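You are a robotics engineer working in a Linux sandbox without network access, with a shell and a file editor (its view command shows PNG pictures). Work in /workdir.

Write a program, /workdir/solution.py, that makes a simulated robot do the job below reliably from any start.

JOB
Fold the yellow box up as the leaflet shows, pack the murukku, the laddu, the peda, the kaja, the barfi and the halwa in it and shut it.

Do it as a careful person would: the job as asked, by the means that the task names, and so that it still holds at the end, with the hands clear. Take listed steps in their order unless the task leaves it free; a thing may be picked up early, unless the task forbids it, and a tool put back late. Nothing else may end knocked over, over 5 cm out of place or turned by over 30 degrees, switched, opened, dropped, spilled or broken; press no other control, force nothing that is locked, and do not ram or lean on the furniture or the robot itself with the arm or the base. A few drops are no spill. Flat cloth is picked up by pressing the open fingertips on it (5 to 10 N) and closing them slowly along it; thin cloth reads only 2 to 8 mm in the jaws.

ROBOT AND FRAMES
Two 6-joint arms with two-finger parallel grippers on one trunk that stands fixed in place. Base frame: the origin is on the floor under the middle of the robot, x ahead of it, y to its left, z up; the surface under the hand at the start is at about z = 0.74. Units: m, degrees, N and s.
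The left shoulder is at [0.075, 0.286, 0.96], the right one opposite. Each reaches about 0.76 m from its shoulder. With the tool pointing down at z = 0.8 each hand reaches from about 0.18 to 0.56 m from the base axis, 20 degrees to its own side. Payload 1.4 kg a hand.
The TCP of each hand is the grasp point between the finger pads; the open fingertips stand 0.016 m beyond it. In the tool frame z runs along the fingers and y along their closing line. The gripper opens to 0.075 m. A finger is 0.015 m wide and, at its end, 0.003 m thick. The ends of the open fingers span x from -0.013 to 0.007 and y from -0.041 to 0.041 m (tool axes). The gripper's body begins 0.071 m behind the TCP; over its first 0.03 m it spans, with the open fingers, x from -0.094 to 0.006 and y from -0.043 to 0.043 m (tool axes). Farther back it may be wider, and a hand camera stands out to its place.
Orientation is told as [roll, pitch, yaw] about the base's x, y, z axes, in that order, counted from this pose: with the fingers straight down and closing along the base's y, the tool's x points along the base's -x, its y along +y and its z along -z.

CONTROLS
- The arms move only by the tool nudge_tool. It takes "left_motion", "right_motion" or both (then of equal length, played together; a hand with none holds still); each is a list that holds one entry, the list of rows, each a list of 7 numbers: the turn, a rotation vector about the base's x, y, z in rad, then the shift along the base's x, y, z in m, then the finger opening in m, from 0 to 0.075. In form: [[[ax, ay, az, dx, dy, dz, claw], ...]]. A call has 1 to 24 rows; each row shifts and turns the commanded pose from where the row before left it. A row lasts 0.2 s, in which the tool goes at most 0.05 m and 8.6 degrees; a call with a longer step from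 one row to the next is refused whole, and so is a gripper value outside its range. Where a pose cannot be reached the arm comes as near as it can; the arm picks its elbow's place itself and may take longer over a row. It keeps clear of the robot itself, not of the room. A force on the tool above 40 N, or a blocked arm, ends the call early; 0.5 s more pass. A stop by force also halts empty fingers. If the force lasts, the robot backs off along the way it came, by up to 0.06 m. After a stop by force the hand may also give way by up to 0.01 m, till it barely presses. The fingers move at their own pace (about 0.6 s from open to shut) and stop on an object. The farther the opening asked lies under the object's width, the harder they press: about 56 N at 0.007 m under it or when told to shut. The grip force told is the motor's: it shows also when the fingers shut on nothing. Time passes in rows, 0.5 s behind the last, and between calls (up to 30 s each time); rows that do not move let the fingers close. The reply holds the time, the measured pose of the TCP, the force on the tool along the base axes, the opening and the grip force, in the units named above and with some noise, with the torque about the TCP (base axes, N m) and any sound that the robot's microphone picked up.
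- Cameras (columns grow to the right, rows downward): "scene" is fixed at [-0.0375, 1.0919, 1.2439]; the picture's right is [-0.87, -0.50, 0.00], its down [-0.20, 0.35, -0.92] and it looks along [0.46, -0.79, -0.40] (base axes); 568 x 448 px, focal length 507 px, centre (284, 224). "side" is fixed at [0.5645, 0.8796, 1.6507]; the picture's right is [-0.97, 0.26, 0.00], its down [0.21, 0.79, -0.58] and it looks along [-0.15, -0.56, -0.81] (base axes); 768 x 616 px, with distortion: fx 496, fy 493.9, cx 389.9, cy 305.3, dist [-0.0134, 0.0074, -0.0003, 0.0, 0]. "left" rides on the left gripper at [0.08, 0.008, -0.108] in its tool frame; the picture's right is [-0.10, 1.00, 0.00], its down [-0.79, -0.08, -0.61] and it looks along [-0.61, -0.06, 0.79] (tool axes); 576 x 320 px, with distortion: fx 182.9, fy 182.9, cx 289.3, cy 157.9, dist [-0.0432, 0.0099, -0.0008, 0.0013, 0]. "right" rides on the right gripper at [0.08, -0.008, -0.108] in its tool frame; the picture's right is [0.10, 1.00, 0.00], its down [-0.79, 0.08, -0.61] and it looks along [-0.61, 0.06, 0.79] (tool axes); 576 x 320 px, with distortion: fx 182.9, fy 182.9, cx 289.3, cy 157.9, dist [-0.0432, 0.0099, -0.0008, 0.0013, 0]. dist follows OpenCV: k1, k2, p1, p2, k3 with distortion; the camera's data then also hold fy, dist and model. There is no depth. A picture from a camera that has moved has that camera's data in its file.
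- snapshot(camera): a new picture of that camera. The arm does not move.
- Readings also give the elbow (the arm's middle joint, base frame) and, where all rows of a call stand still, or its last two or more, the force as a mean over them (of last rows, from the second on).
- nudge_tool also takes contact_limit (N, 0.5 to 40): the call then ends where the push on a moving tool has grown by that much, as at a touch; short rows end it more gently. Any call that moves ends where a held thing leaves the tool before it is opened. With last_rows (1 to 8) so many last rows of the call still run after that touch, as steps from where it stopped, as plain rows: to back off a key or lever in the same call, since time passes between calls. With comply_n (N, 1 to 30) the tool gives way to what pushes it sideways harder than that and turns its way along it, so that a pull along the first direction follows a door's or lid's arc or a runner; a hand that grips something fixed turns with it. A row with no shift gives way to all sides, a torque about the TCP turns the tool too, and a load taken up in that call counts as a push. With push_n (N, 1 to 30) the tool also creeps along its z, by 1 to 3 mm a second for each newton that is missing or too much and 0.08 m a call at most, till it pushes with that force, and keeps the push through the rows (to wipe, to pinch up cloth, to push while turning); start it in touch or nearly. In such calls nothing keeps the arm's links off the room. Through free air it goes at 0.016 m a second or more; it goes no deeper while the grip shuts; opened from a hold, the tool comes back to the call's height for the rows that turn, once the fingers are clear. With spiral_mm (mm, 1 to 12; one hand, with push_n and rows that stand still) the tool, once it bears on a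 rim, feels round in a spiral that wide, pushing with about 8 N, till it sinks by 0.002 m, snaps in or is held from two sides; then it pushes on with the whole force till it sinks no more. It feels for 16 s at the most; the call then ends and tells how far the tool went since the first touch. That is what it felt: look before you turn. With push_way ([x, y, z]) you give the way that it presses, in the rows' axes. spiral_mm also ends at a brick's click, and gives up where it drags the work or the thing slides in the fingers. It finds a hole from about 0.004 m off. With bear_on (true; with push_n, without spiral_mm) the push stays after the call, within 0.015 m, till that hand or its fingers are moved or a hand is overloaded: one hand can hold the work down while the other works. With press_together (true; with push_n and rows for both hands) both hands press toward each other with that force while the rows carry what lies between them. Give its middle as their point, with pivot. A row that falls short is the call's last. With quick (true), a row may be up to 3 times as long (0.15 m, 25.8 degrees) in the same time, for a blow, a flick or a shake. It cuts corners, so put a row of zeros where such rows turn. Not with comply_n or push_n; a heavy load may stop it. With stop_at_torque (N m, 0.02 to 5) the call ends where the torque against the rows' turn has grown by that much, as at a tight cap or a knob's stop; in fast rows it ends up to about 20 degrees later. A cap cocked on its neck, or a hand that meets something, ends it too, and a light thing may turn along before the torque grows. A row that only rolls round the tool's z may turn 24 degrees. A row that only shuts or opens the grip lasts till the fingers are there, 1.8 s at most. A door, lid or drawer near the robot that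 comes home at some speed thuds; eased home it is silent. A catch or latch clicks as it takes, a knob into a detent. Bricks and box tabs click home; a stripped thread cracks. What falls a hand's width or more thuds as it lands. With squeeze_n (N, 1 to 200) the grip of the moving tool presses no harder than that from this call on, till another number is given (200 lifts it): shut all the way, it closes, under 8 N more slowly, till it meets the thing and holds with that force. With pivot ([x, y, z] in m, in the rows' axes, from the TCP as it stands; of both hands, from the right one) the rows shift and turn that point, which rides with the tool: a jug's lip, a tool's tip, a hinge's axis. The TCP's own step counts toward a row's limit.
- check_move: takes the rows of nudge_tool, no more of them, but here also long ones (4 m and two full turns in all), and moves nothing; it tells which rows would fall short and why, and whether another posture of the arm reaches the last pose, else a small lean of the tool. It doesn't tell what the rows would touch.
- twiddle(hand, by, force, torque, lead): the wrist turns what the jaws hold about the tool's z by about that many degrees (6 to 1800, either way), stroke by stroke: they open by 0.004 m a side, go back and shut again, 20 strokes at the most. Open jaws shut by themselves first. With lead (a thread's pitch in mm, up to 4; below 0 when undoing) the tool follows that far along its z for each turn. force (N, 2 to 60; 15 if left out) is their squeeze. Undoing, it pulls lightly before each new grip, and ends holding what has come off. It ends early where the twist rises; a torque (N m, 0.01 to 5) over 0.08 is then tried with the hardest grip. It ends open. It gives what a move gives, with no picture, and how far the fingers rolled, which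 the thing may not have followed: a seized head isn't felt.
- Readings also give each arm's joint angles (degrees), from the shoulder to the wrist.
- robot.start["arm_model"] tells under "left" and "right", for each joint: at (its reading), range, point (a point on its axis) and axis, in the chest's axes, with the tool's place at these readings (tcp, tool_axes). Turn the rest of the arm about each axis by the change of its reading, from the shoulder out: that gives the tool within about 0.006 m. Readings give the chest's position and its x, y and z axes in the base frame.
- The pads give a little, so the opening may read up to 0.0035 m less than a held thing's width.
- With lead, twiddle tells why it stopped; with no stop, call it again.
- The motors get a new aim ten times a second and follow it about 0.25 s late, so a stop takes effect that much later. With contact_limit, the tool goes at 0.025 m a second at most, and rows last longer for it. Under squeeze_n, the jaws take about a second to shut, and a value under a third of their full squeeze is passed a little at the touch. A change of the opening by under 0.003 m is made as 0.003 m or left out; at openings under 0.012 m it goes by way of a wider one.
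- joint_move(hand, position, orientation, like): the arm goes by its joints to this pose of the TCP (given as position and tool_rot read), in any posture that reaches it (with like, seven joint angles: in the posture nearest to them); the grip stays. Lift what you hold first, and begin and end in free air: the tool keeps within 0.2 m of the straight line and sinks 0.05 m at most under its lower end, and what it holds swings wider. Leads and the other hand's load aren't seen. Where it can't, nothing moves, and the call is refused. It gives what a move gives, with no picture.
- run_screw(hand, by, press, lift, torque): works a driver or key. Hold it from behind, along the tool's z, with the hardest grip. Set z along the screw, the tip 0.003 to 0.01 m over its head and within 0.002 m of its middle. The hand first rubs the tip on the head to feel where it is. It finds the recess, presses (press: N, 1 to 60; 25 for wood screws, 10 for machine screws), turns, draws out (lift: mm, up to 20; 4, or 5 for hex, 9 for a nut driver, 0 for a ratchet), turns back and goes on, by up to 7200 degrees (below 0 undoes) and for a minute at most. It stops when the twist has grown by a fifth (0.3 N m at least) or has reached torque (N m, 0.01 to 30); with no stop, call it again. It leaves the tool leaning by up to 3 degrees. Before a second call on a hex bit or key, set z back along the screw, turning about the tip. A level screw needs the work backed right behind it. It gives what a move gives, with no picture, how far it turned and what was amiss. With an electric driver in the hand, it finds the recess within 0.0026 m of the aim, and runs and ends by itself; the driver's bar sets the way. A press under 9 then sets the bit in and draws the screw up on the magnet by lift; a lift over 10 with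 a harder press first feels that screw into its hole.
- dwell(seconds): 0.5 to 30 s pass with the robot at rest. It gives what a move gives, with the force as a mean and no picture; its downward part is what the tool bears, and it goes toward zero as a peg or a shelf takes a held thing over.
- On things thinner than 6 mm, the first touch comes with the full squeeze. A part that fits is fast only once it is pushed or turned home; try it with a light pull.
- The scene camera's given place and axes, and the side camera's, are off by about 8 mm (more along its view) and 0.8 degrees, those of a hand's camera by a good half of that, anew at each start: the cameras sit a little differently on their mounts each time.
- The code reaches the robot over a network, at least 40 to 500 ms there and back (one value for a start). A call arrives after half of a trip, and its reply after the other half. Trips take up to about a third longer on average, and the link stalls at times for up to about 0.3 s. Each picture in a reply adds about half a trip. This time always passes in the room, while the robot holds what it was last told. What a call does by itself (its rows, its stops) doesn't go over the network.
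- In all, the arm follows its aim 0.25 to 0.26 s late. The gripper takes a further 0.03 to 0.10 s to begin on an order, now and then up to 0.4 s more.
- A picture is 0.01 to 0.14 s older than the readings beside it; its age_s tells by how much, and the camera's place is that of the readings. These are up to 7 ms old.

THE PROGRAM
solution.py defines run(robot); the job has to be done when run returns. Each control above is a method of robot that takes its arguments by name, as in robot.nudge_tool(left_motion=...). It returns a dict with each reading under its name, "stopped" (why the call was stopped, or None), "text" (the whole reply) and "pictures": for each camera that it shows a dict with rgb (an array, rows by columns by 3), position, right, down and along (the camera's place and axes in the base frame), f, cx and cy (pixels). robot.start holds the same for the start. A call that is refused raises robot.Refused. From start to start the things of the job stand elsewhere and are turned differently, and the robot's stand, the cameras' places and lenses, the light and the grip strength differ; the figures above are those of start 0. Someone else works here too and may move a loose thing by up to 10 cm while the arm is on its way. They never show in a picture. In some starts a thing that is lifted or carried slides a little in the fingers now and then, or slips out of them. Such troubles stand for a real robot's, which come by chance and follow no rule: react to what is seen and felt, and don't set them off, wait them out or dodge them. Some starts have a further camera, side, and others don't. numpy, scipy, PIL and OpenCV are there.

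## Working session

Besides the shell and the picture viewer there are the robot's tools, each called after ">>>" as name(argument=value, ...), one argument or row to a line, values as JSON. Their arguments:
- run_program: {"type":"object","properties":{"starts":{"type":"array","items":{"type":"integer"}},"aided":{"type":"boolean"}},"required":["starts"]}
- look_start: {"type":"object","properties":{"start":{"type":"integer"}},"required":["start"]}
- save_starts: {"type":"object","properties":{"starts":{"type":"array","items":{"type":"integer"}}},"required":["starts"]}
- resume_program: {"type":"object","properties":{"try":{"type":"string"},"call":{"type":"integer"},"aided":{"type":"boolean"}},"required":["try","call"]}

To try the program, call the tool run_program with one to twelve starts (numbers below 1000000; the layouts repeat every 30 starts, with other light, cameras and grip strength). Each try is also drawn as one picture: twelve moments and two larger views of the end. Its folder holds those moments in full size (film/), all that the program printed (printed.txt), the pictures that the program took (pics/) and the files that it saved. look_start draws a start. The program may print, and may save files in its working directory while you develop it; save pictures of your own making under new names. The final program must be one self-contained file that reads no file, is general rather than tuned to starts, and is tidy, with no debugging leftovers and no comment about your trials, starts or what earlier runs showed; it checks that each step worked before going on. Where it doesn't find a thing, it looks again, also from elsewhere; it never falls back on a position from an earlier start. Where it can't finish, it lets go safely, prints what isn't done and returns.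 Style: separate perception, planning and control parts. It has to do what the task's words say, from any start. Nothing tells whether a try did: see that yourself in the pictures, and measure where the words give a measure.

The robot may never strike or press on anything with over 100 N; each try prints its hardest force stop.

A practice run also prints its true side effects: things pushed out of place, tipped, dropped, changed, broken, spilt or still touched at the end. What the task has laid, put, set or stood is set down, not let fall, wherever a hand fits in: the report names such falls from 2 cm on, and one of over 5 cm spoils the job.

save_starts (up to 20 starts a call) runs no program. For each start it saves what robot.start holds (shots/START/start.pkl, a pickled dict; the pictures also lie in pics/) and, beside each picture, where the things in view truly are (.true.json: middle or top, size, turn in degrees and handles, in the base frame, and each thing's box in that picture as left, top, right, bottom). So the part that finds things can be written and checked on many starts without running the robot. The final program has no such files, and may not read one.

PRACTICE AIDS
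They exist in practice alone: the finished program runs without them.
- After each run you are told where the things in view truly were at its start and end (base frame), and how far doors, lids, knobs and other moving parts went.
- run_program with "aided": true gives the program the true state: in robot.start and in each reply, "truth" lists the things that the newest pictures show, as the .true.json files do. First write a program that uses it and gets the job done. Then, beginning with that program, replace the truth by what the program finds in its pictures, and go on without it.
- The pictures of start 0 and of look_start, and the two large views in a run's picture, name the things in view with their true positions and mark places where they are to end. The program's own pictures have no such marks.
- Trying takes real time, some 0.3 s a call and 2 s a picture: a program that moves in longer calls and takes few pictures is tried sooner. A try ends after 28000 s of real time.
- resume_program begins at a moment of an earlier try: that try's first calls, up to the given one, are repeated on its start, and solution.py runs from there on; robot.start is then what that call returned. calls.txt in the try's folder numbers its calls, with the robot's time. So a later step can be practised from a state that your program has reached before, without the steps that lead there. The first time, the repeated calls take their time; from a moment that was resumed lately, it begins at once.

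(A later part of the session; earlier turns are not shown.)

```bash
cd /workdir && cat src/c_plan.py src/d_control.py
```

```text
# ======================================================================== planning

class Failure(Exception):
    """A step did not work."""


class Block:
    """An obstacle: the space between two corners in some frame."""

    def __init__(self, pose, low, high):
        self.half = (np.array(high) - low) / 2
        self.into = inverse(pose @ shift(*(low + self.half)))

    def gaps(self, balls):
        beyond = np.abs(apply(self.into, balls[..., :3])) - self.half
        return norm(np.maximum(beyond, 0.0)) + np.minimum(beyond.max(-1), 0.0) - balls[..., 3]


def panel_blocks(box, without=()):
    return [Block(box.frame(name), [*outline.min(0), -CARD / 2], [*outline.max(0), CARD / 2])
            for name, outline in Box.OUTLINE.items()
            if name not in without and box.corners(name)[..., 2].max() > TABLE_Z + 0.01]


STAND = Block(np.eye(4), [-0.4, -0.6, 0.84], [0.16, 0.6, 0.89])
# Balls (x, y, z, radius) that cover one finger and the rest of a hand, from the point between the fingertips.
FINGER = np.array([(0, 2, -3, 3), (-4, 3, -14, 6), (-2, 5, -30, 6), (-18, 5, -30, 6), (-3, 8, -50, 8), (-22, 8, -50, 8),
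                   (-40, 6, -50, 7), (-6, 10, -72, 11), (-33, 10, -72, 11), (-60, 8, -72, 9), (-84, 4, -76, 6)]) / 1000
PALM = np.array([(x, y, -97, 14) for x in (-76, -44, -10) for y in (-29, 0, 29)]
                + [(-44, 0, z, 31) for z in (-125, -155, -185, -215)]
                + [(-82, 0, -118, 16), (10, 0, -132, 9), (35, 0, -132, 9), (60, 0, -132, 9), (88, 0, -134, 20)]) / 1000


def gripper_balls(opening):
    finger = FINGER + np.multiply.outer(opening, [[0.0, 0.5, 0.0, 0.0]])
    return np.concatenate([finger, finger * [1, -1, 1, 1], np.broadcast_to(PALM, finger.shape[:-2] + PALM.shape)], -2)


def arm_balls(arm, q, opening, mount=np.eye(4)):
    """Balls that cover a hand and its arm."""
    pose, _, points, links = arm.chain(q)
    gripper = gripper_balls(np.broadcast_to(opening, q.shape[:-1]))
    parts = np.linspace(0.0, 1.0, 6)[:, None]
    centres = [apply(pose, gripper[..., :3]), apply(links[..., 3, :, :], arm.points[4] + [[0, 0, 0.026], [-0.04, 0, 0.026]]),
               points[..., 3:4, :] * (1 - parts) + points[..., 2:3, :] * parts,
               points[..., 2:3, :] * (1 - parts) + points[..., 1:2, :] * parts]
    centres = apply(mount, np.concatenate(centres, -2))
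    radii = np.r_[FINGER[:, 3], FINGER[:, 3], PALM[:, 3], 0.037, 0.03, [0.04] * 6, [0.044] * 6]
    return np.concatenate([centres, np.broadcast_to(radii[:, None], centres.shape[:-1] + (1,))], -1)


def ball_gaps(balls, others):
    """Distance from each ball to the nearest of the others."""
    others = others.reshape(-1, 4)
    nearest = (cdist(balls.reshape(-1, 4)[:, :3], others[:, :3]) - others[:, 3]).min(1)
    return nearest.reshape(balls.shape[:-1]) - balls[..., 3]


class Postures:
    """A batch of postures of one arm, both as it truly stands and as the robot takes it to be commanded."""

    def __init__(self, arm, q, opening=0.0, force=np.zeros(3)):
        command = q + arm.give(q, force)
        self.true = arm_balls(arm, q + arm.errors[:6], opening, arm.mount(arm.errors))
        self.told = arm_balls(arm, command, opening)
        self.room = np.minimum(np.minimum(arm.room(q), arm.room(command)), np.minimum(q[..., 2] - 24.0, q[..., 1] + 60.0))

    def slack(self, blocks):
        """Free space in m round each posture. A degree to a joint's limit counts as a millimetre."""
        hand = self.told[..., :-12, :]
        own = norm(hand[..., None, :3] - self.told[..., None, -5:, :3]) - hand[..., 3:] - 0.036
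        gaps = [(self.room[..., None] - 3.0) / 1000, own.min(-1), STAND.gaps(hand) - 0.012,
                STAND.gaps(self.true[..., :-12, :]), np.where(self.true[..., 3] > 0.0065, self.true[..., 2] - self.true[..., 3] - TABLE_Z, 1.0)]
        return functools.reduce(np.minimum, [gap.min(-1) for gap in gaps + [block.gaps(self.true) for block in blocks]])

    def slack_to(self, other):
        return np.minimum(ball_gaps(self.true, other.true), ball_gaps(self.told, other.told) - 0.005).min(-1)

    def __getitem__(self, which):
        part = copy.copy(self)
        part.true, part.told, part.room = self.true[which], self.told[which], self.room[which]
        return part


def leaning(ahead=0.0, left=0.0, yaw=0.0):
    """Tool axes with the fingers pointing down, and ahead and to the left by these angles."""
    return turn(X, left) @ turn(-Y, ahead) @ turn(Z, yaw) @ DOWN


def tilted(pose, angle):
    """The box's pose when it is tilted back over the foot of its front wall."""
    return pose @ shift(-0.088) @ turn(-Y, angle) @ shift(0.088)


def merit(slack, enough=0.015):
    return np.where(slack > 0.0, np.sqrt(np.clip(slack / enough, 0.0, 1.0)), -np.inf)


def bulge(axes, way, height=0.0):
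    """How far the shut fingers stand out that way from the point between their tips, at some height above it."""
    corners = np.array([(x, y * (0.004 + 0.2 * height), -height) for x in (-0.006 - 0.6 * height, 0.006) for y in (-1, 1)])
    return ((np.asarray(way)[..., None, :] @ axes[..., :3, :3]) * corners).sum(-1).max(-1)[..., None]


class Options:
    """Ways in which a hand could do one thing: paths of poses, rated by the free space round them."""

    def __init__(self, hand, paths, costs, blocks, opening=0.0, force=np.zeros(3), keep=150):
        count = paths.shape[1]
        some = np.arange(count) if count < 20 else np.linspace(0, count - 1, 9).round().astype(int)
        q = hand.arm.solve(paths[:, some])
        reached = np.flatnonzero(hand.arm.room(q).min(1) > 3.0)
        postures = Postures(hand.arm, q[reached], np.broadcast_to(opening, count)[some], np.broadcast_to(force, (count, 3))[some])
        scores = merit(postures.slack(blocks).min(1)) - costs[reached]
        order = np.argsort(-scores)[:min(keep, np.isfinite(scores).sum())]
        self.hand, self.numbers, self.scores, self.postures = hand, reached[order], scores[order], postures[order]
        self.paths = paths[self.numbers]
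        if os.environ.get('OPT'): print(hand.name, 'paths', len(paths), np.isfinite(costs).sum(), 'reached', len(reached), np.isfinite(costs[reached]).sum(), 'free', len(order), (postures.slack(blocks)[postures.slack(blocks).min(1).argmax()] * 1000).round() if len(reached) else q[hand.arm.room(q).min(1).argmax()][[0, -1]], file=sys.stdout)  # DEV


def best_one(choices, task):
    """The hand and the path that rate best among these options."""
    best = max(choices, key=lambda options: options.scores.max(initial=-np.inf))
    if not len(best.scores):
        raise Failure("no hand has room to " + task)
    best_one.log = (best.scores[0], best.numbers[0])  # DEV
    return best.hand, best.paths[0]


def best_pair(choices, task):
    """Of pairs of options for the two hands, the two paths that go best together."""
    best, top = None, -np.inf
    for first, second in choices:
        for k, score in enumerate(first.scores[:25] if len(second.scores) else ()):
            if score + second.scores[0] + 1.0 <= top:
                break
            totals = score + second.scores + merit(second.postures.slack_to(first.postures[k]).min(1), 0.025)
            if totals.max() > top:
                best, top = ((first, k), (second, totals.argmax())), totals.max()
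    if best is None:
        raise Failure("the hands have no room to " + task)
    best_pair.log = (top, best)
    return [(options.hand, options.paths[k]) for options, k in best]


def press_poses(pose, spots):
    """Poses of shut fingers that stand on these spots of the flat card, and how awkward each is."""
    ahead, left, yaw = grid((0, 15, 30, 42), (-40, -27, -14, 0, 14, 27, 40), (-100, -65, -30, 0, 30, 65, 100))
    axes = (pose @ leaning(ahead, left, yaw))[:, None]
    points = apply(pose, np.c_[spots, np.full(len(spots), CARD)])
    poses = placed(axes, points + bulge(axes, -Z) * Z).reshape(-1, 4, 4)
    return poses, 0.8 * (1.0 + poses[:, 2, 2]) + np.repeat(np.abs(yaw), len(spots)) / 2000


def pinch_poses(spots, ways):
    """In a panel's frame, poses of jaws round it: their tips at one of the spots and pointing one of the ways."""
    spot, way, flip = grid(range(len(spots)), ways, (0, 180))
    r, t = np.array(spots)[spot.astype(int)].T
    return shift(r, t) @ turn(Z, way) @ turn(Y, 90.0) @ turn(Z, 90.0 + flip)


SLOTS = [(u, v) for u in (-0.028, 0.042) for v in (-0.054, 0.0, 0.054)]     # places for sweets in the box


def sweet_blocks(sweets, without=()):
    return [Block(pose, np.multiply(SWEETS[name], [-0.45, -0.45, 0.0]), np.multiply(SWEETS[name], [0.45, 0.45, 1.0]))
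            for name, pose in sweets.items() if name not in without]


def transfers(hand, name, pose, spots, blocks):
    """Options to take a sweet to one of the spots, with the spot and the width in the jaws for each."""
    length, width, height = SWEETS[name]
    radial, *onward = (bearing(*(point[:2] - hand.arm.points[0, :2])) for point in [pose[:3, 3], *spots])
    own = bearing(*pose[:2, 0])
    heading, ahead, left = grid(radial + np.arange(-60, 61, 20) if name in ROUND else own + np.arange(0, 360, 90),
                                (0, 12, 22, 30, 37, 44, 51), (-10, 0, 10))
    axes = turn(Z, heading) @ leaning(ahead, left)
    depths = np.minimum((height / 2 - 0.003 - bulge(axes, -Z) - 0.02 * np.abs(axes[:, 2, 1:2])) / -axes[:, 2, 2:3], 0.01)
    grasps = placed(axes, apply(pose, [0.0, 0.0, height / 2]) + depths * axes[:, :3, 2])
    widths = np.where(np.abs(wrap(heading - own, 180.0)) < 45.0, width, length)
    lifts = shift(z=np.array([0.08, 0.03, 0.0]))
    takes = Options(hand, lifts @ grasps[:, None], ahead / 150 + np.abs(left) / 15, blocks, min(length + 0.026, WIDE), keep=24)
    take, spot, spin = (column.astype(int) for column in grid(range(max(1, len(takes.scores))), range(len(spots)), range(-60, 61, 20)))
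    take, spot, spin = (column[take < len(takes.scores)] for column in (take, spot, spin))
    moves = shift(*spots[spot].T) @ turn(Z, np.array(onward)[spot] - radial + spin) @ shift(*-pose[:3, 3])
    puts = Options(hand, moves[:, None] @ takes.paths[take], np.abs(spin) / 400 - takes.scores[take], blocks, length + 0.01, keep=len(take))
    puts.paths = np.concatenate([takes.paths[take[puts.numbers]], puts.paths], 1)
    return puts, spot[puts.numbers], widths[takes.numbers[take[puts.numbers]]]


def plan_transfer(hands, waiting, spots, sweets, blocks):
    """Share the spots out among the waiting sweets. Gives the hand, path, spot and width for the first of them."""
    scores, plans = np.full((len(waiting), len(spots)), -100.0), {}
    for (k, name), hand in itertools.product(enumerate(waiting), hands):
        options, numbers, widths = transfers(hand, name, sweets[name], spots, blocks + sweet_blocks(sweets, waiting[:k + 1]))
        for spot, best in zip(*np.unique(numbers, return_index=True)):
            if options.scores[best] > scores[k, spot]:
                scores[k, spot], plans[k, spot] = options.scores[best], (hand, options.paths[best], spot, widths[best])
    spot = linear_sum_assignment(scores, maximize=True)[1][0]
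    plan_transfer.log = scores  # DEV
    if (0, spot) not in plans:
        raise Failure("no hand has room to pack the " + waiting[0])
    return plans[0, spot]


def route(arm, start, goal, opening, blocks, other, margin):
    """Joint angles of a free way from start to goal, or None."""
    def raised(q, heights):
        return arm.solve(shift(z=heights) @ arm.pose(q))

    def slack(q):
        postures = Postures(arm, q, opening)
        return np.minimum(postures.slack(blocks), postures.slack_to(other))

    if Postures(arm, goal, opening).slack_to(other) < margin:
        return None
    heights = grid((0.0, 0.04, 0.09, 0.15), (0.0, 0.04, 0.09, 0.15))
    corners = np.stack([raised(start, heights[0]), raised(goal, heights[1])], 1)
    detours = np.tile(corners, (8, 1, 1)) + np.random.default_rng(0).normal(0.0, 15.0, (8 * len(corners), 1, 6))
    parts = np.linspace(0.0, 1.0, 10)[:, None]
    for vias in (corners, detours):
        ways = np.concatenate([np.broadcast_to(start, vias[:, :1].shape), vias, np.broadcast_to(goal, vias[:, :1].shape)], 1)
        q = (ways[:, :-1, None] * (1 - parts) + ways[:, 1:, None] * parts).reshape(len(ways), -1, 6)
        ends = [slack(end) - 0.003 + 0.0007 * norm(q - end) for end in (start, goal)]
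        spare = (slack(q) - np.minimum(0.012, np.minimum(*ends))).min(1)
        score = np.where(spare > margin / 3 - 0.006, 10000 * np.minimum(spare, 0.002) - norm(np.diff(ways, axis=1)).sum(1), -np.inf)
        if np.isfinite(score.max()):
            return ways[score.argmax(), 1:]
    return None


# ======================================================================== control

class Hand:
    """One arm: turns wanted true poses into rows of nudge_tool, making up for the joints' friction."""

    def __init__(self, name, start):
        chest = shift(*start["chest position"])
        chest[:3, :3] = Rotation.from_matrix(np.array(start["chest axes"], float).T).as_matrix()
        self.name = name
        self.side = 1 if name == "left" else -1
        self.arm = Arm(start["arm_model"][name], chest)
        self.way = np.zeros(6)                                     # the way each joint last turned
        self.run = np.zeros(6)                                     # and how far it has come that way
        self.lags = []                                             # drag terms and lags seen in free air
        self.read(start)
        self.arm.eye = inverse(self.arm.chain(self.q)[0]) @ told_pose(start["pictures"][name])
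        self.grip = float(np.clip(self.opening, 0.0, WIDE))
        self.restart()

    def restart(self):
        """Take the measured pose as the commanded one, as the robot does after a stop."""
        self.aim = self.command = self.q                           # joint angles last wanted and commanded
        self.push = np.zeros(3)                                    # force last wanted
        self.sent = self.arm.chain(self.q)[0] @ shift(z=-TIP)      # pose last commanded
        self.rows = []

    def read(self, reply):
        tcp = shift(*reply[self.name + "_position"])
        tcp[:3, :3] = Rotation.from_euler("xyz", reply[self.name + "_tool_rot"], degrees=True).as_matrix()
        self.q = self.arm.angles(tcp @ DOWN @ shift(z=TIP))
        self.opening = reply[self.name + "_grip_width"]
        self.force = np.array(reply[self.name + "_force"], float)

    def pose(self):
        """Where the fingertips are, with the links bent by what the motors' lag says they push."""
        lag = self.command - self.q
        band = [self.arm.drag_terms(self.q, np.full(6, way), self.push) @ self.arm.drag for way in (-1.0, 1.0)]
        torques = Arm.STIFFNESS * np.radians(lag - np.clip(lag, *band))
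        return self.arm.pose(self.q - Arm.SAG * torques, self.way)

    def learn_drag(self):
        """After a move in free air, refit the friction to how far the joints trail."""
        terms = self.arm.drag_terms(self.q, self.way, self.push)
        self.lags += list(np.c_[terms, self.command - self.q - terms @ Arm.DRAG_MEAN][np.abs(self.run) > 2.0])
        if self.lags:
            terms, lags = np.array(self.lags)[:, :-1] * Arm.DRAG_SPREAD, np.clip(np.array(self.lags)[:, -1], -2.0, 2.0)
            self.arm.drag = Arm.DRAG_MEAN + Arm.DRAG_SPREAD * np.linalg.solve(terms.T @ terms + 0.1 * np.eye(13), terms.T @ lags)

    def tip(self):
        return self.pose()[:3, 3]

    def goal(self):
        return self.arm.pose(self.aim)

    def postures(self):
        return Postures(self.arm, self.aim, self.grip, self.push)

    def add_row(self, q, push):
        """Queue the row that takes the joints to q while the fingertips push with that force."""
        self.way = np.clip(self.way + (q - self.aim + 0.2 * self.arm.give(q, push - self.push)) / 0.06, -1.0, 1.0)
        self.run = np.where(self.run * self.way >= np.abs(self.run), self.run, 0.0) + q - self.aim
        self.command = np.clip(q + self.arm.drag_terms(q, self.way, push) @ self.arm.drag + self.arm.give(q, push),
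                               self.arm.limits[:, 0] + 1.2, self.arm.limits[:, 1] - 1.2)
        tcp = self.arm.chain(self.command)[0] @ shift(z=-TIP)
        self.rows.append([*np.radians(turn_between(self.sent, tcp)), *(tcp - self.sent)[:3, 3], self.grip])
        self.aim, self.sent, self.push = q, tcp, push

    def to(self, pose=None, grip=None, force=np.zeros(3), step=0.03, rows=1):
        """Queue a straight move to a pose, during which the push changes evenly to the one given."""
        poses = between(self.goal(), self.goal() if pose is None else pose, step)
        path = np.vstack([self.aim, self.aim if pose is None else self.arm.solve(poses)])
        if self.arm.room(path[1:]).min() < 0.5:
            raise Failure(f"out of reach {self.name} {path[self.arm.room(path).argmin()].round()}")
        before, opening, count = self.push, self.grip, max(rows, len(poses))
        for part in np.arange(1, count + 1) / count:
            if grip is not None:
                self.grip = float(grip if pose is None else opening * (1.0 - part) + grip * part)
            q = np.array([np.interp(part, np.linspace(0.0, 1.0, len(path)), angles) for angles in path.T])
            self.add_row(q, before + (force - before) * part)
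        return self

    def swing(self, way):
        """Queue a move by the joints through these postures."""
        for q in way:
            count = max(np.abs(q - self.aim).max() / 7.0, norm((self.arm.pose(q) - self.goal())[:3, 3]) / 0.035)
            for step in np.linspace(self.aim, q, int(np.ceil(count - 0.01)) + 1)[1:]:
                self.add_row(step, np.zeros(3))
        return self


class Rig:
    """The robot: both hands and the cameras."""

    def __init__(self, robot):
        self.robot = robot
        self.left, self.right = self.hands = [Hand(name, robot.start) for name in HANDS]

    def other(self, hand):
        return self.right if hand is self.left else self.left

    def play(self, rest=1, **options):
        """Run the queued rows of one or both hands together, followed by some rows at rest."""
        moving = [hand for hand in self.hands if hand.rows]
        if not moving:
            return None
        count = max(len(hand.rows) for hand in moving) + rest
        table = np.array([hand.rows + [[0.0] * 6 + [hand.grip]] * (count - len(hand.rows)) for hand in moving])
        splits = np.ceil(np.maximum(norm(table[..., :3]) / 0.148, norm(table[..., 3:6]) / 0.049).max(0) + 1e-9)
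        table[..., :6] /= splits[:, None]
        table = np.repeat(table, splits.astype(int), axis=1)
        for first in range(0, table.shape[1], 24):
            motions = {hand.name + "_motion": [part[first:first + 24].tolist()] for hand, part in zip(moving, table)}
            reply = self.robot.nudge_tool(**motions, **options)
            for hand in self.hands:
                hand.rows = []
                hand.read(reply)
            trouble = reply["stopped"] or [f"{key}: {reply[key]}" for key in reply if "out of reach" in key]
            if trouble:
                for hand in self.hands:
                    hand.restart()
                raise Failure(str(trouble))
        return reply

    def parked(self, hand):
        return shift(0.29, 0.38 * hand.side, 0.95) @ leaning(15.0, 0.0, 20.0 * hand.side)

    def bring(self, goals, blocks):
        """Take the hands through free air to their poses, one after the other, making way if need be."""
        moves = list(goals.items())
        parks = [(hand, self.parked(hand)) for hand in self.hands if norm(hand.push) == 0.0]
        plans = [moves, moves[::-1]] + [[park] + order for order in (moves, moves[::-1]) for park in parks if park[0] is not order[0][0]]
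        for margin, plan in itertools.product((0.015, 0.0), plans):
            standing, ways = {hand: hand.postures() for hand in self.hands}, []
            at = {hand: hand.aim for hand in self.hands}
            for hand, pose in plan:
                way = route(hand.arm, at[hand], hand.arm.solve(pose), max(hand.grip, hand.opening), blocks, standing[self.other(hand)], margin)
                if way is None:
                    break
                at[hand], standing[hand] = way[-1], Postures(hand.arm, way[-1], hand.grip)
                ways.append((hand, way))
            else:
                for hand, way in ways:
                    hand.swing(way)
                    self.play()
                    hand.learn_drag()
                return
        raise Failure("no free way for the hands")
```

```bash
cd /workdir && sed -n 1,270p src/e_job.py
```

```text
# ======================================================================== the job

FRONT = ("front wall", "wall top", "inner wall", "left front ear", "right front ear")
BITE = np.r_[0.064, 0.064, 0.026, np.zeros(7), 0.026, 0.026]    # the openings along the path of a bite
HOLD = 14.0         # N with which one hand holds the floor down


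class Job:
    def __init__(self, rig):
        self.rig = rig
        self.box = None
        self.room = []

    def blocks(self, without=()):
        return self.room + panel_blocks(self.box, without)

    def follow(self, hand, poses, ways, extra, push, most, step, grips=None):
        """Push a flap along a path, feeling out the force that it takes. Gives the index that was reached."""
        points = poses[:, :3, 3]
        along = np.r_[0.0, np.cumsum(norm(np.diff(points, axis=0)))]
        reached, stalls = 0, 0
        for _ in range(int(3 * along[-1] / step) + 6):
            if along[reached] > along[-1] - 0.003 or stalls > 1:
                break
            aim = min(np.searchsorted(along, along[reached] + step), len(points) - 1)
            hand.to(poses[aim], None if grips is None else grips[aim], extra[aim] + push * ways[aim], rows=3)
            self.rig.tag = f'{aim}/{len(points) - 1} t{push:.1f}'  # DEV
            self.rig.play()
            off = norm(points - hand.tip())
            if off.min() > 0.025:
                break
            stalls = stalls + (push >= most) if along[off.argmin()] < along[reached] + 0.002 else 0
            reached = off.argmin()
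            push = np.clip(push + 130.0 * (along[aim] - along[reached]), 0.0, most)
        return reached

    def bent_to(self, hand, name):
        """The angle of a flap on whose outer face the shut fingers press."""
        corners = apply(inverse(self.box.frame(name, 0.0)) @ hand.pose(), [(x, y, 0.0) for x in (-0.006, 0.006) for y in (-0.004, 0.004)])
        return (bearing(corners[:, 0], corners[:, 2]) + np.degrees(CARD / 2 / norm(corners[:, ::2]))).max()

    def shut_fingers(self):
        for hand in self.rig.hands:
            if hand.grip > 0.0:
                hand.to(grip=0.0, rows=4)
        self.rig.play()

    def slide(self, target, spots):
        """Slide the box to another pose under the fingertips of both hands."""
        rig, options = self.rig, []
        moves = between(self.box.pose, target, 0.008, 2.0) @ inverse(self.box.pose)
        for hand in rig.hands:
            poses, costs = press_poses(self.box.pose, np.array(spots) * [1, hand.side])
            free = Options(hand, poses[:, None], costs, self.blocks(), keep=400)
            paths = np.concatenate([free.paths, moves[-1] @ free.paths], 1)
            options.append(Options(hand, paths, 1.0 - free.scores, self.room))
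        chosen = best_pair([options[::-1]], "slide the box")
        rig.bring({hand: shift(z=0.06) @ path[0] for hand, path in chosen}, self.blocks())
        for hand, path in chosen:
            hand.to(shift(z=0.012) @ path[0], rows=3).to(path[0], rows=3).to(force=-7.0 * Z, rows=3)
            for move in moves:
                hand.to(move @ path[0], force=2.6 * unit((path[1] - path[0])[:3, 3]) - 7.0 * Z)
        rig.play()
        for hand, path in chosen:
            hand.to(force=-7.0 * Z, rows=3).to(rows=2).to(shift(z=0.07) @ path[1], step=0.015)
        rig.play()
        self.box.pose = target

    def carry(self, target):
        """Squeeze the sides upright between both hands and move the box along the table."""
        rig, options = self.rig, []
        moves = between(self.box.pose, target, 0.012, 3.0) @ inverse(self.box.pose)
        ahead, left, yaw = grid((0, 12, 24, 34), (8, 16, 24), (-60, -30, 0, 30, 60))
        for hand in rig.hands:
            inward = -hand.side * self.box.pose[:3, 1]
            axes = self.box.pose @ leaning(ahead, -hand.side * left, yaw)
            touch = placed(axes, apply(self.box.pose, [0.0, hand.side * 0.098, 0.036]) - bulge(axes, inward) * inward)
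            paths = np.stack([shift(*(-0.03 * inward)) @ touch, touch, moves[-1] @ touch], 1)
            options.append(Options(hand, paths, 1.0 + axes[:, 2, 2], self.room))
        chosen = best_pair([options], "move the box")
        rig.bring({hand: shift(z=0.04) @ path[0] for hand, path in chosen}, self.blocks())
        for hand, (aside, touch, _) in chosen:
            squeeze = 3.5 * unit((touch - aside)[:3, 3])
            hand.to(aside, step=0.015).to(touch, rows=4).to(force=squeeze, rows=3)
            for move in moves:
                hand.to(move @ touch, force=squeeze)
        rig.play()
        for hand, (aside, _, end) in chosen:
            hand.to(end, rows=3).to(moves[-1] @ aside, rows=3).to(shift(z=0.05) @ moves[-1] @ aside)
        rig.play()
        self.box.pose = target

    def hold_and_reach(self, paths, costs, grips, forces, touched, spots, task, box=None):
        """Choose a hand and one of the paths for it, and have the other hand hold the floor down meanwhile."""
        rig = self.rig
        holds, awkward = press_poses(self.box.pose, spots)
        (worker, path), (helper, (hold,)) = best_pair(
            [(Options(hand, paths, costs, self.room + panel_blocks(box or self.box, touched), grips, forces),
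              Options(rig.other(hand), holds[:, None], awkward, self.room + panel_blocks(box or self.box), force=-HOLD * Z)) for hand in rig.hands], task)
        for hand, grip in ((worker, np.ravel(grips)[0]), (helper, 0.0)):
            if hand.grip != grip:
                hand.to(grip=grip, rows=3)
        rig.play()
        rig.robot.say('PLAN', task, worker.name, round(best_pair.log[0], 2), [(o.numbers[k], round(o.scores[k], 2)) for o, k in best_pair.log[1]], 'gap', (best_pair.log[1][0][0].postures[best_pair.log[1][0][1]].slack_to(best_pair.log[1][1][0].postures[best_pair.log[1][1][1]]) * 1000).round(), 'hold', (inverse(self.box.pose) @ hold)[:3, 2:].T.round(2).tolist())  # DEV
        rig.bring({helper: shift(z=0.06) @ hold, worker: shift(z=0.0 if box else 0.06) @ path[0]}, self.blocks())
        helper.to(shift(z=0.012) @ hold, rows=3).to(shift(z=-0.003) @ hold, rows=4).to(rows=1)
        helper.to(force=-3.0 * Z, rows=2).to(force=-HOLD * Z, rows=4)
        rig.play()
        return worker, helper, path

    def let_go(self, helper):
        helper.to(force=-5.0 * Z, rows=2).to(rows=2).to(shift(z=0.06) @ helper.goal(), step=0.015)
        self.rig.play()

    def raise_side(self, name):
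        """Ratchet a side up by its edge, then crease it so far over that it springs back to upright."""
        rig, side = self.rig, 1 if name == "left side" else -1
        out = self.box.frame(name, 0.0)[:3, 0]

        def stroke(axes, first, last):
            angles = np.arange(first, last + 0.5)
            depth = min(0.0515 * np.sin(np.radians(first)), 0.015)
            flap = self.box.frame(name, angles)
            points = apply(flap, [0.0515, side * 0.03, -CARD / 2]) - depth * np.where(angles[:, None] < 90, Z, flap[:, :3, 0])
            inward = np.interp(angles, (10, 25, 50, 80, 100), (11.0, 9.0, 4.0, 2.0, 0.5)) if depth > 0.003 else np.full(len(angles), 16.0)
            ways = flap[:, :3, 2] * np.minimum(1.0, (angles - first) / (12 + 0.6 * first))[:, None]
            return placed(axes, points + 0.004 * out + bulge(axes, -Z) * Z), ways, -inward[:, None] * flap[:, :3, 0]

        ahead = np.arange(0.0, 41.0, 5.0)
        paths, ways, extra = stroke((self.box.pose @ leaning(ahead, -2.0 * side))[:, None], 0.0, 140.0)
        paths[:, 0, :3, 3] += 0.008 * out
        worker, helper, path = self.hold_and_reach(paths, ahead / 60, 0.0, 6.0 * ways + extra * np.linspace(1, 0, len(extra))[:, None] ** 2, (name,),
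                                                   [(u, -side * 0.025) for u in (-0.06, -0.03, 0.0)], "raise the " + name)
        for _ in range(6):
            first = self.box.angles[name]
            last = 24.0 + 3.0 * first if first < 17.0 else 152.0
            poses, ways, extra = stroke(path[0], first, last)
            aside, down = shift(*(0.008 * out)), -5.0 * Z * (first < 5.0)
            worker.to(aside @ poses[0], step=0.008).to(force=down, rows=2)
            worker.to(poses[0], force=extra[0] / 4 + down, rows=2).to(force=extra[0] + down, rows=3)
            helper.to(force=extra[0] * [-0.5, -0.5, 0.0] - HOLD * Z, rows=len(worker.rows))
            rig.play()
            reached = self.follow(worker, poses, ways, extra, 6.0 if last < 90 else 5.0, 9.0 if last < 90 else 7.0, 0.011 if last < 90 else 0.014)
            if first + reached > 90.0:
                for push in np.arange(9.0, 20.0, 2.0):
                    if self.bent_to(worker, name) > 147.5:
                        break
                    worker.to(poses[-1], force=push * ways[-1], rows=2)
                    rig.tag = f'{self.bent_to(worker, name):.0f} crease {push:.1f}'  # DEV
                    rig.play()
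                for k in np.linspace(reached, max(0, int(70 - first)), 5).astype(int):
                    worker.to(poses[k])
                worker.to(aside @ aside @ worker.goal())
            else:
                worker.to(placed(poses[0], [*(poses[0, :2, 3] + 0.016 * out[:2]), poses[reached, 2, 3]]), rows=5)
            helper.to(force=-HOLD * Z, rows=4)
            rig.play()
            self.box.angles[name] = max(first, 0.6 * (first + reached - 12.0))
            if self.box.angles[name] > 70.0:
                break
        worker.to(shift(z=0.04) @ worker.goal())
        self.let_go(helper)

    def fold_ear(self, name, last=145.0):
        """Sweep an ear round, far enough for it to spring back to nearly a right angle.

        The finger leans outward and so pushes low down; a push near the top would tip the side in and jam the ear.
        """
        rig, side = self.rig, 1 if name.startswith("left") else -1
        angles = np.arange(self.box.angles[name] - 16.0, last, 4.0)
        flap = self.box.frame(name, angles)
        ways = flap[:, :3, 2]
        ahead, left, yaw = grid((0, 12, 24, 34), (6, 12, 18, 24, 30), range(-150, 151, 25))
        axes = (self.box.pose @ leaning(ahead, -side * left, yaw))[:, None]
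        heights = np.interp(angles, (5, 100), (0.009, 0.026)) * np.sign(flap[0, 2, 1])
        points = (flap @ shift(np.interp(angles, (40, 90), (0.053, 0.044)), heights, -CARD / 2))[:, :3, 3]
        paths = placed(axes, points - np.maximum(bulge(axes, ways), bulge(axes, ways, 0.022)) * ways * [1, 1, 0])
        overhang = (bulge(axes, ways * [1, 1, 0], 0.04) - bulge(axes, ways * [1, 1, 0]))[:, (angles > 0) & (angles < 40), 0].max(1, initial=-1.0)
        worker, helper, path = self.hold_and_reach(
            paths, np.where(overhang < -0.001, 3.0 * (1.0 + axes[:, 0, 2, 2]), np.inf), 0.0, 2.0 * ways, (name, Box.PARENT[name]),
            [(u, -side * v) for u in (-0.06, -0.02, 0.02, 0.06) for v in (0.02, 0.05)], "fold the " + name)
        worker.to(path[0], step=0.012)
        rig.play()
        reached = self.follow(worker, path, ways, 0.0 * ways, 1.5, 4.0, 0.022)
        for k in np.linspace(reached, max(0, reached - 20), 5).astype(int):
            worker.to(path[k])
        worker.to(shift(z=0.065) @ worker.goal(), step=0.015)
        rig.play()
        self.let_go(helper)
        self.box.angles[name] = 78.0

    def tip_over(self, name, pinches, angle, target):
        """Take the box by one of these pinches and tip it over a wall's hinge, so that the table creases that wall."""
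        rig, options = self.rig, []
        hinge = self.box.frame(name, 0.0)
        moves = np.r_[hinge @ turn(Y, np.linspace(0.0, angle, 11)) @ inverse(hinge), [target @ inverse(self.box.pose)]]
        for hand in rig.hands:
            free = Options(hand, pinches[:, None] @ shift(z=np.array([0.0, -0.06])), np.zeros(len(pinches)), self.blocks(), 0.034)
            options.append(Options(hand, moves @ free.paths[:, :1], 0.5 * (3.0 + free.paths[:, 0, 2, 2]) - free.scores, self.room, force=-6.0 * Z))
        hand, path = best_one(options, "tip the box")
        rig.robot.say('PLAN tip', hand.name, best_one.log, (inverse(self.box.pose) @ path[0])[:3].T.round(2).tolist())  # DEV
        hand.to(grip=0.034, rows=2)
        rig.play()
        rig.bring({rig.other(hand): rig.parked(rig.other(hand)), hand: path[0] @ shift(z=-0.06)}, self.blocks())
        hand.to(path[0], step=0.012).to(rows=1).to(grip=0.0, rows=5)
        rig.play(squeeze_n=25.0)
        hand.to(force=-6.0 * Z, rows=2)
        for pose in path[1:-1]:
            hand.to(pose, force=-6.0 * Z, rows=2)
        rig.play()
        rig.snap('side')  # DEV
        for pose in path[-3::-1]:
            hand.to(pose, force=-4.0 * Z)
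        hand.to(rows=2).to(path[-1], step=0.015).to(rows=2).to(grip=0.034, rows=3).to(path[-1] @ shift(z=-0.06), step=0.015)
        rig.play()
        self.box.pose = target
        self.box.angles[name] = 0.6 * (angle - 12.0)

    def tilt_and_reach(self, target, angle, works, later, task):
        """One hand takes the box to the target by its front wall and tilts it back; the other goes to the start of its work."""
        rig = self.rig
        held = Box(np.array([self.box.pose, target, tilted(target, angle)]),
                   {name: np.array([now, later.get(name, now), now]) for name, now in self.box.angles.items()})
        pinches = self.box.frame("front wall", 90.0) @ shift(z=0.0034) @ pinch_poses(
            [(0.027, t) for t in np.linspace(-0.072, 0.072, 9)], 180.0 + np.arange(-50, 51, 10))
        paths, blocks = held.pose @ inverse(self.box.pose) @ pinches[:, None], self.room + panel_blocks(held, FRONT)
        (worker, path), (helper, (pinch, flat, raised)) = best_pair(
            [(work, Options(rig.other(work.hand), paths, 0.5 * (1.0 + pinches[:, 2, 2]), blocks, 0.04)) for work in works], task)
        rig.robot.say('PLAN', task, worker.name, round(best_pair.log[0], 2), [(o.numbers[k], round(o.scores[k], 2)) for o, k in best_pair.log[1]], (inverse(target) @ flat)[:3, 2:].T.round(2).tolist())  # DEV
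        helper.to(grip=0.04, rows=3)
        rig.play()
        rig.bring({helper: pinch @ shift(z=-0.06), worker: rig.parked(worker)}, self.blocks())
        helper.to(pinch, step=0.012).to(rows=1).to(grip=0.0, rows=6).to(flat, step=0.015).to(raised, rows=5)
        rig.play(squeeze_n=45.0)
        self.box.pose = held.pose[2]
        rig.bring({worker: path[0]}, self.blocks())
        return worker, helper, path, inverse(target) @ flat

    def set_down(self, helper, grasp, pose):
        helper.to(pose @ grasp, step=0.015, rows=5).to(rows=1).to(grip=0.04, rows=3).to(pose @ grasp @ shift(z=-0.06), step=0.015)
        self.rig.play()
        self.box.pose = pose

    def lift_lid(self, target, last=130.0):
        """Tilt the box, put a finger under a wing and swing the back wall upright with the lid."""
        rig, box, works = self.rig, Box(target, self.box.angles), []

        def course(totals):
            lid = np.interp(totals, (30.0, 101.0, 140.0), (7.0, 10.0, 49.0))
            return box.folded({"back wall": totals - lid, "lid": lid})

        def stroke(axes, side, totals):
            lid = course(totals).frame("lid")
            edge = lid[:, :3, 3] + 0.085 * lid[:, :3, 0] + 0.135 * side * lid[:, :3, 1]
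            return placed(axes, edge - 0.008 * lid[:, :3, 2] + 0.033 * axes[..., :3, 2]), lid[:, :3, 2]

        ahead, left, yaw = grid((0, 8, 16, 24, 32), (45, 55, 65, 75), (-20, 0, 20))
        totals = np.r_[23.0, np.linspace(23.0, last, 9)]
        for hand in rig.hands:
            paths, ways = stroke((target @ leaning(0.0, -hand.side * left) @ turn(-Y, ahead) @ turn(Z, yaw))[:, None], hand.side, totals)
            paths[:, 0] = paths[:, 0] @ shift(z=-0.06)
            blocks = self.room + panel_blocks(course(np.maximum(totals, 31.0)), (hand.name + " wing", "lid"))
            works.append(Options(hand, paths, (ahead + 75 - left) / 70, blocks, 0.0, 2.0 * ways))
        self.shut_fingers()
        worker, helper, path, grasp = self.tilt_and_reach(target, 17.0, works, course(last).angles, "lift the lid")
        worker.to(path[1], step=0.012)
        rig.play()
        helper.to(tilted(target, -3.0) @ grasp, force=-3.0 * Z, rows=6)
        rig.play()
        poses, ways = stroke(path[1], worker.side, np.arange(23.0, last + 3.5))
```

```bash
cd /workdir && sed -n 271,520p src/e_job.py; cat dev/exp_18.py
```

```text
        reached = self.follow(worker, poses, ways, 0.0 * ways, 2.5, 4.0, 0.045)
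        for k in range(reached, 10, -8):
            worker.to(poses[k])
        worker.to(worker.goal() @ shift(z=-0.06), step=0.015)
        rig.play()
        self.set_down(helper, grasp, target)
        self.box.angles |= {"back wall": 40.0, "lid": 17.0}

    @staticmethod
    def bites(box, name, spots, slants, last):
        """Paths on which wide jaws take a lid's flap askew, shut on it, twist it and let it go again, and their costs."""
        first, rest = box.angles[name], 0.6 * last - 7.0
        paths, costs, pinches = [], [], pinch_poses([(0.016, t) for t in spots], 180.0 + np.array(slants))
        for skew in (25.0, 35.0, 45.0, 55.0):
            angles = np.r_[[first + skew] * 3, np.linspace(first + skew, last, 5), (last + rest) / 2, [rest] * 3]
            depth = 0.043 * (np.cos(np.radians(skew)) - 1.0)
            aside = (0.043 * np.sin(np.radians(skew)) + (0.016 + depth) * np.tan(np.radians(skew))) / 2
            offsets = shift(np.r_[[depth] * 3, np.zeros(9)], 0.0, np.r_[[-aside] * 3, np.zeros(9)])
            paths.append(box.frame(name, angles) @ offsets @ pinches[:, None] @ shift(z=np.r_[-0.05, np.zeros(10), -0.045]))
            costs.append(np.full(len(pinches), (skew / 70.0) ** 2) + 0.5 * (1.0 + pinches[:, 0, 2]))
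        return np.concatenate(paths), np.concatenate(costs)

    def twist(self, chosen):
        for part in (range(1, 2), range(2, 4), range(4, 8), range(8, 12)):
            for (hand, path), k in itertools.product(chosen, part):
                hand.to(path[k], BITE[k], rows=4)
            self.rig.play(2, squeeze_n=35.0)

    def crease_wings(self):
        """Fold both wings in at once, so that neither hand turns the box."""
        rig, options = self.rig, []
        for hand in rig.hands:
            name = hand.name + " wing"
            bites = self.bites(self.box, name, -hand.side * np.array([0.08, 0.1, 0.12]), -hand.side * np.arange(-40, 51, 10), 108.0)
            options.append(Options(hand, *bites, self.blocks((name, "lid")), BITE))
        chosen = best_pair([options], "crease the wings")
        for hand in rig.hands:
            hand.to(grip=BITE[0], rows=3)
        rig.play()
        rig.bring({hand: path[0] for hand, path in chosen}, self.blocks())
        self.twist(chosen)
        self.box.angles |= {"left wing": 57.0, "right wing": 57.0}

    def crease_tuck(self, target, angle=24.0):
        rig, box = self.rig, Box(tilted(target, angle), self.box.angles)
        bites = self.bites(box, "tuck flap", (-0.04, 0.0, 0.04), np.arange(-60, 61, 15), 122.0)
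        works = [Options(hand, *bites, self.room + panel_blocks(box, ("tuck flap", "lid")), BITE) for hand in rig.hands]
        worker, helper, path, grasp = self.tilt_and_reach(target, angle, works, {}, "crease the tuck flap")
        worker.to(grip=BITE[0], rows=3)
        rig.snap('side', worker.name)  # DEV
        self.twist([(worker, path)])
        rig.snap('side', worker.name)  # DEV
        rig.bring({worker: rig.parked(worker)}, self.blocks())
        self.set_down(helper, grasp, target)
        self.box.angles["tuck flap"] = 66.0

    def pack(self):
        rig, waiting = self.rig, list(SWEETS)
        spots = apply(self.box.pose, [(u, v, CARD) for u, v in SLOTS])
        while waiting:
            blocks = [self.room[-1]] + panel_blocks(self.box)
            hand, (above, near, take, over, low, put), spot, width = plan_transfer(rig.hands, waiting, spots, self.sweets, blocks)
            name = waiting.pop(0)
            rig.robot.say('PLAN', name, hand.name, spot, plan_transfer.log[0], take[:3, 2], put[:3, 2])  # DEV
            hand.to(grip=min(width + 0.026, WIDE), rows=2)
            rig.play()
            rig.bring({rig.other(hand): rig.parked(rig.other(hand)), hand: above}, self.blocks())
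            rig.snap(hand.name)  # DEV
            hand.to(near).to(take, step=0.008).to(rows=1).to(grip=0.0, rows=2)
            rig.play(squeeze_n=3.5)
            hand.to(above, step=0.015)
            rig.play()
            rig.bring({hand: over}, self.blocks() + [Block(self.box.pose, [-0.1, -0.11, 0.0], [0.1, 0.11, 0.056])])
            hand.to(low, step=0.018).to(shift(z=-0.001) @ put, step=0.008)
            rig.play()
            hand.to(grip=width + 0.01, rows=2).to(over, step=0.015)
            rig.play()
            self.sweets[name] = put @ inverse(take) @ self.sweets[name]
            spots = np.delete(spots, spot, 0)

    def lower_lid(self):
        """Squeeze the wings in between two fingertips and swing the lid down until they stick inside the sides."""
        rig, options, across = self.rig, [], self.box.pose[:3, 1]
        totals = np.linspace(self.box.angles["back wall"] + self.box.angles["lid"], 160.0, 16)[[0, 0, 0, *range(16)]]
        lid = np.interp(totals, (totals[0], 95.0, 131.0, 181.0), (self.box.angles["lid"], 33.0, 41.0, 90.0))
        course = self.box.folded({"back wall": totals - lid, "lid": lid, "left wing": 100.0, "right wing": 100.0})
        drive = -np.outer(np.interp(totals, (totals[0], 95.0, 131.0), (0.0, 1.2, 1.4)), Z) - np.outer(np.interp(totals, (totals[0], 85.0, 131.0), (0.0, 0.35, 0.1)), self.box.pose[:3, 0])
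        share = np.r_[0.0, 0.0, 0.5, np.ones(16)]
        first, last = grid((12, 20, 28, 36), (4, 12, 20))
        ahead = first[:, None] + np.outer(last - first, np.interp(totals, (totals[0], 130.0), (0.0, 1.0)))
        left = np.interp(totals, (50.0, 85.0, 130.0), (8.0, 17.0, 22.0))
        for hand in rig.hands:
            wing, inward = hand.name + " wing", -hand.side * across
            axes = self.box.pose @ leaning(ahead, -hand.side * left)
            flap = course.frame(wing, self.box.angles[wing] * (1.0 - share) + 100.0 * share)
            edge = apply(flap, [0.043, -hand.side * 0.105, -CARD / 2])
            paths = placed(axes, edge - 0.019 * np.where(share[:, None] > 0.0, flap[:, :3, 0], course.frame("lid")[:, :3, 2]) - 0.004 * inward)
            paths[:, 0, :3, 3] -= 0.018 * inward
            blocks = self.room + panel_blocks(course, (wing, hand.name + " side", "lid"))
            options.append(Options(hand, paths, 1.0 + axes[:, :, 2, 2].mean(1), blocks, 0.0, drive + 6.0 * share[:, None] * inward))
        chosen = best_pair([options], "lower the lid")
        rig.robot.say('PLAN lower', round(best_pair.log[0], 2), [(ahead[o.numbers[k], [0, -1]], round(o.scores[k], 2)) for o, k in best_pair.log[1]])  # DEV
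        self.shut_fingers()
        rig.bring({hand: shift(z=0.04) @ path[0] for hand, path in chosen}, self.blocks())
        squeeze = 5.5
        for part in ([0, 1], [2], [3], [3], [4, 5, 6, 7], [8, 9, 10], [11, 12, 13], [14, 15], [16, 17, 18]):
            for (hand, path), k in itertools.product(chosen, part):
                hand.to(path[k], force=drive[k] - hand.side * squeeze * share[k] * across, rows=3)
            rig.tag = f'{part[-1]} s{squeeze:.1f}'  # DEV
            rig.play()
            if part[-1] > 2:
                squeeze = np.clip(squeeze + 120.0 * sum(hand.side * across @ (hand.tip() - path[part[-1], :3, 3]) for hand, path in chosen), 3.0, 9.0)
        rig.snap('side', 'scene')  # DEV
        for hand, path in chosen:
            aside = shift(*(0.025 * hand.side * across)) @ path[-1]
            hand.to(rows=4).to(aside, rows=3).to(shift(z=0.05) @ aside)
        rig.play()
        self.box.angles |= {"back wall": 88.0, "lid": 68.0, "left wing": 89.0, "right wing": 89.0}

    def tuck_in(self):
        """With one hand behind the box, the other pushes the tuck flap in with one finger and the lid down with the other."""
        rig, pose = self.rig, self.box.pose
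        rest = self.box.angles["tuck flap"]
        lid, tuck, grips, share, push, press = np.array([
            (48, rest - 15, 0.036, 1.0, 0.0, 0.0), (58, rest - 10, 0.036, 1.0, 0.0, 0.0), (67, rest, 0.036, 1.0, 0.0, 1.0),
            (68, 90, 0.036, 1.0, 2.5, 1.0), (69, 116, 0.036, 1.0, 4.5, 1.0), (73, 116, 0.036, 1.0, 4.0, 4.0), (77, 112, 0.036, 1.0, 3.0, 5.0),
            (80, 106, 0.036, 1.0, 2.0, 5.5), (82, 98, 0.058, 0.4, 0.0, 6.0), (90, 90, 0.06, 0.0, 0.0, 7.0)]).T
        course = self.box.folded({"back wall": 90.0, "lid": lid, "tuck flap": tuck})
        forces = np.outer(push, pose[:3, 0]) - np.outer(press, Z)
        ahead, left, yaw, across = grid((25, 32), (-12, 0, 12), (-90, 90), (-0.04, 0.0, 0.04))
        axes = pose @ leaning(np.outer(ahead, share), left[:, None], yaw[:, None])
        half = grips[:, None] / 2 * np.sign(yaw)[:, None, None] * axes[..., :3, 1]
        near, far = apply(course.frame("tuck flap"), [0.025, 0.0, -CARD / 2]), apply(course.frame("lid"), [0.135, 0.0, -CARD / 2])
        paths = placed(axes, np.where(share[:, None] == 1.0, near - half, far + half) + across[:, None, None] * pose[:3, 1])
        costs = np.abs(left) / 60 + 3.0 * np.abs(across) + (32 - ahead) / 70
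        ahead, left, yaw = grid((0, 8, 16), (-25, -12, 0, 12, 25), (-60, -30, 0, 30, 60))
        axes = pose @ leaning(ahead, left, yaw)
        stops = placed(axes, apply(pose, [0.089, 0.0, 0.03]) + np.maximum(bulge(axes, -pose[:3, 0]), bulge(axes, -pose[:3, 0], 0.024)) * pose[:3, 0])
        stops = np.stack([shift(*(0.012 * pose[:3, 0])) @ stops, stops], 1)
        (worker, path), (helper, (behind, stop)) = best_pair(
            [(Options(hand, paths, costs, self.room, grips, forces), Options(rig.other(hand), stops, 1.0 + axes[:, 2, 2], self.room))
             for hand in rig.hands], "tuck the flap in")
        rig.robot.say('PLAN tuck', worker.name, round(best_pair.log[0], 2), [(o.numbers[k], round(o.scores[k], 2)) for o, k in best_pair.log[1]])  # DEV
        worker.to(grip=grips[0], rows=3)
        rig.play()
        rig.bring({helper: shift(z=0.06) @ behind, worker: path[0]}, self.blocks())
        helper.to(behind, step=0.015).to(stop, rows=3)
        rig.play()
        for part in ([1, 2], [3], [4], [5], [6], [7], [8], [9]):
            for k in part:
                worker.to(path[k], grips[k], forces[k], rows=3)
                helper.to(force=-0.8 * forces[k] * [1, 1, 0], rows=3)
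            rig.play(squeeze_n=45.0)
        for push in (10.0, HOLD):
            worker.to(force=-push * Z, rows=3)
            rig.play()
        rig.snap('side', 'scene')  # DEV
        worker.to(rows=3).to(shift(z=0.06) @ path[-1], step=0.015)
        helper.to(rows=2).to(behind, rows=2).to(shift(z=0.06) @ behind)
        rig.play()
        self.box.angles |= {"lid": 90.0, "tuck flap": 90.0}

    def front_stroke(self, axes, keys, depth):
        """The far finger's way on the inner wall, with the way of its push, its further force and the opening.

        Each key holds the angles of the front wall, the wall top and the inner wall, the force along the card,
        the shares of the push that go across the card and straight down, and the opening.
        """
        pose, totals = self.box.pose, np.array(keys)[:, :3].sum(1)
        angles = np.arange(totals[0], totals[-1] + 0.5)
        wall, top, inner, inward, normal, down, grips = (np.interp(angles, totals, column) for column in zip(*keys))
        flap = self.box.folded({"front wall": wall, "wall top": top, "inner wall": inner}).frame("inner wall")
        across = (inverse(pose) @ axes)[..., 1, 3:]
        points = (apply(flap, [0.05, 0.0, -CARD / 2]) + 0.003 * (np.abs(across) > 0.036) * flap[:, :3, 0] + across * pose[:3, 1]
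                  - depth * np.where(angles[:, None] < 90, Z, flap[:, :3, 0])
                  - (grips / 2 + np.interp(angles, (170, 190), (0.004, 0.0)))[:, None] * pose[:3, 0])
        return (placed(axes, points + bulge(axes, -Z) * Z), normal[:, None] * flap[:, :3, 2] - down[:, None] * Z,
                -inward[:, None] * flap[:, :3, 0], grips)

    def roll_front(self):
        """Raise the front wall by its free edge, roll that over the ears and pinch it home."""
        rig = self.rig
        over = [(90, 78, 13, 0, 0, 2, 0.06), (90, 90, 30, 0, 0, 2, 0.046), (90, 90, 57, 0, 0, 2, 0.033)]
        left, yaw, across = grid((-4, 0, 4), (-90, 90), (-0.054, -0.024, 0.0, 0.024, 0.054))
        paths, ways, extra, grips = self.front_stroke((self.box.pose @ shift(y=across) @ leaning(2.0, left, yaw))[:, None],
                                                      [(0, 0, 0, 0, 0, 0, 0), (91, 14, 13, 1, 2, 0, 0)] + over, 0.0)
        paths[:, 0, :3, 3] -= 0.012 * self.box.pose[:3, 0]
        paths[:, 200:, 2, 3] += 0.012
        worker, helper, path = self.hold_and_reach(
            paths, np.abs(left) / 12 + np.abs(across), grips, 3.5 * ways + extra,
            FRONT,
            [(u, v) for u in (-0.02, 0.02) for v in (-0.065, -0.045, -0.025, 0.025, 0.045, 0.065)], "roll the front wall")
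        for _ in range(4):
            wall, top, inner = (self.box.angles[name] for name in ("front wall", "wall top", "inner wall"))
            if top > 25.0:
                keys, push, most, step = [(wall, top, inner, 0, 0, 0, 0.062), (88, top + 12, inner + 6, 0, 1.5, 0, 0.06)] + over, 2.0, 4.5, 0.014
            elif wall > 9.0:
                keys, push, most, step = [(wall, top, inner, 7, 0, 0, 0), (wall + 20, top + 7, 7, 4, 1, 0, 0), (85, top + 8, 7, 1, 1, 0, 0),
                                          (91, top + 14, 13, 1, 1.5, 0, 0), (91, 50, 13, 1, 2, 0, 0.04)] + over, 2.0, 4.5, 0.015
            else:
                keys, push, most, step = [(wall, top, inner, 8, 0, 0, 0), (wall + 13, 10, 9, 8, 1, 0, 0), (25 + 3 * wall, 10, 9, 7 - wall / 2, 1, 0, 0)], 2.0, 4.0, 0.016
            poses, ways, extra, grips = self.front_stroke(path[0], keys, min(0.108 * np.sin(np.radians(wall)), 0.016))
            ahead = self.box.pose[:3, 0]
            aside, down = shift(*(-0.012 * ahead)), -6.0 * Z * (wall < 2.0)
            worker.to(aside @ poses[0], grips[0], step=0.01).to(force=down, rows=2)
            worker.to(poses[0], force=extra[0] / 2 + down, rows=2).to(force=extra[0] + down, rows=3)
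            helper.to(force=extra[0] * [-0.4, -0.4, 0.0] - HOLD * Z, rows=len(worker.rows))
            rig.play()
            if wall > 9: save(rig)  # DEV
            reached = self.follow(worker, poses, ways, extra, push, most, step, grips)
            if wall > 9.0 and reached > len(poses) - 25:
                break
            for k in range(reached, 70, -15) if top > 25.0 or wall > 9.0 else ():
                worker.to(poses[k], grips[k])
            worker.to(placed(poses[0], [*(poses[0, :2, 3] - 0.016 * ahead[:2]), poses[:reached + 1, 2, 3].max()]), rows=5)
            helper.to(force=-HOLD * Z, rows=4)
            rig.play()
            self.box.angles["front wall"] = max(wall, 0.6 * (min(wall + reached, 115) - 33.0))
            self.box.angles["wall top"] = max(top, 0.6 * (wall + reached - 122.0))
            self.look()
        rig.snap(helper.name); save(rig)  # DEV
        self.pinch_home(worker)
        self.let_go(helper)

    def pinch_home(self, worker):
        rig = self.rig
        place = apply(inverse(self.box.pose), worker.goal()[:3, 3])
        worker.to(placed(worker.goal(), apply(self.box.pose, [-0.083, place[1], 0.02])), 0.0, -2.0 * Z, rows=5)
        rig.play(3, squeeze_n=16.0)
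        worker.to(rows=2).to(grip=0.04, rows=3).to(shift(z=0.07) @ worker.goal(), step=0.015)
        rig.play()
@guarded
def run(robot):
    job, rig = devjob(robot, state='032_start9/state215.pkl'); L, R = rig.hands
    B = job.box.pose; G = L.goal()
    def P(u, z, a=0): return placed(B @ turn(-Y, a) @ inverse(B) @ G, apply(B, [u / 1000, 0.054, z / 1000]))
    L.to(P(-77, 11), 0.03, -4.0 * Z, rows=4); go(rig, 'low')
    L.to(P(-81, 11), 0.0, -2.0 * Z, rows=5); go(rig, 's16', rest=3, squeeze_n=16.0)
    L.to(grip=0.0, rows=4); go(rig, 's30', squeeze_n=30.0)
    for a in (5, 10, 15):
        L.to(P(-81, 11, a), rows=4); go(rig, f'a{a}')
        if L.opening < 0.012: break
    for f in (40, 50, 60, 80):
        if L.opening < 0.012: break
        L.to(P(-82, 11, 8), rows=4); go(rig, f's{f}', squeeze_n=float(f))
    L.to(P(-83, 11, 0), rows=4); go(rig, 'a0')
    L.to(P(-83, 11, -5), rows=4); go(rig, 'a-5')
    rig.snap('right'); save(rig)
    L.to(P(-83, 11, 0), rows=2).to(grip=0.016, rows=3); go(rig, 'open16')
    L.to(grip=0.04, rows=3).to(shift(z=0.07) @ L.goal(), step=0.015); rig.play()
    job.let_go(R); job.look(); rig.snap('right'); save(rig)
```

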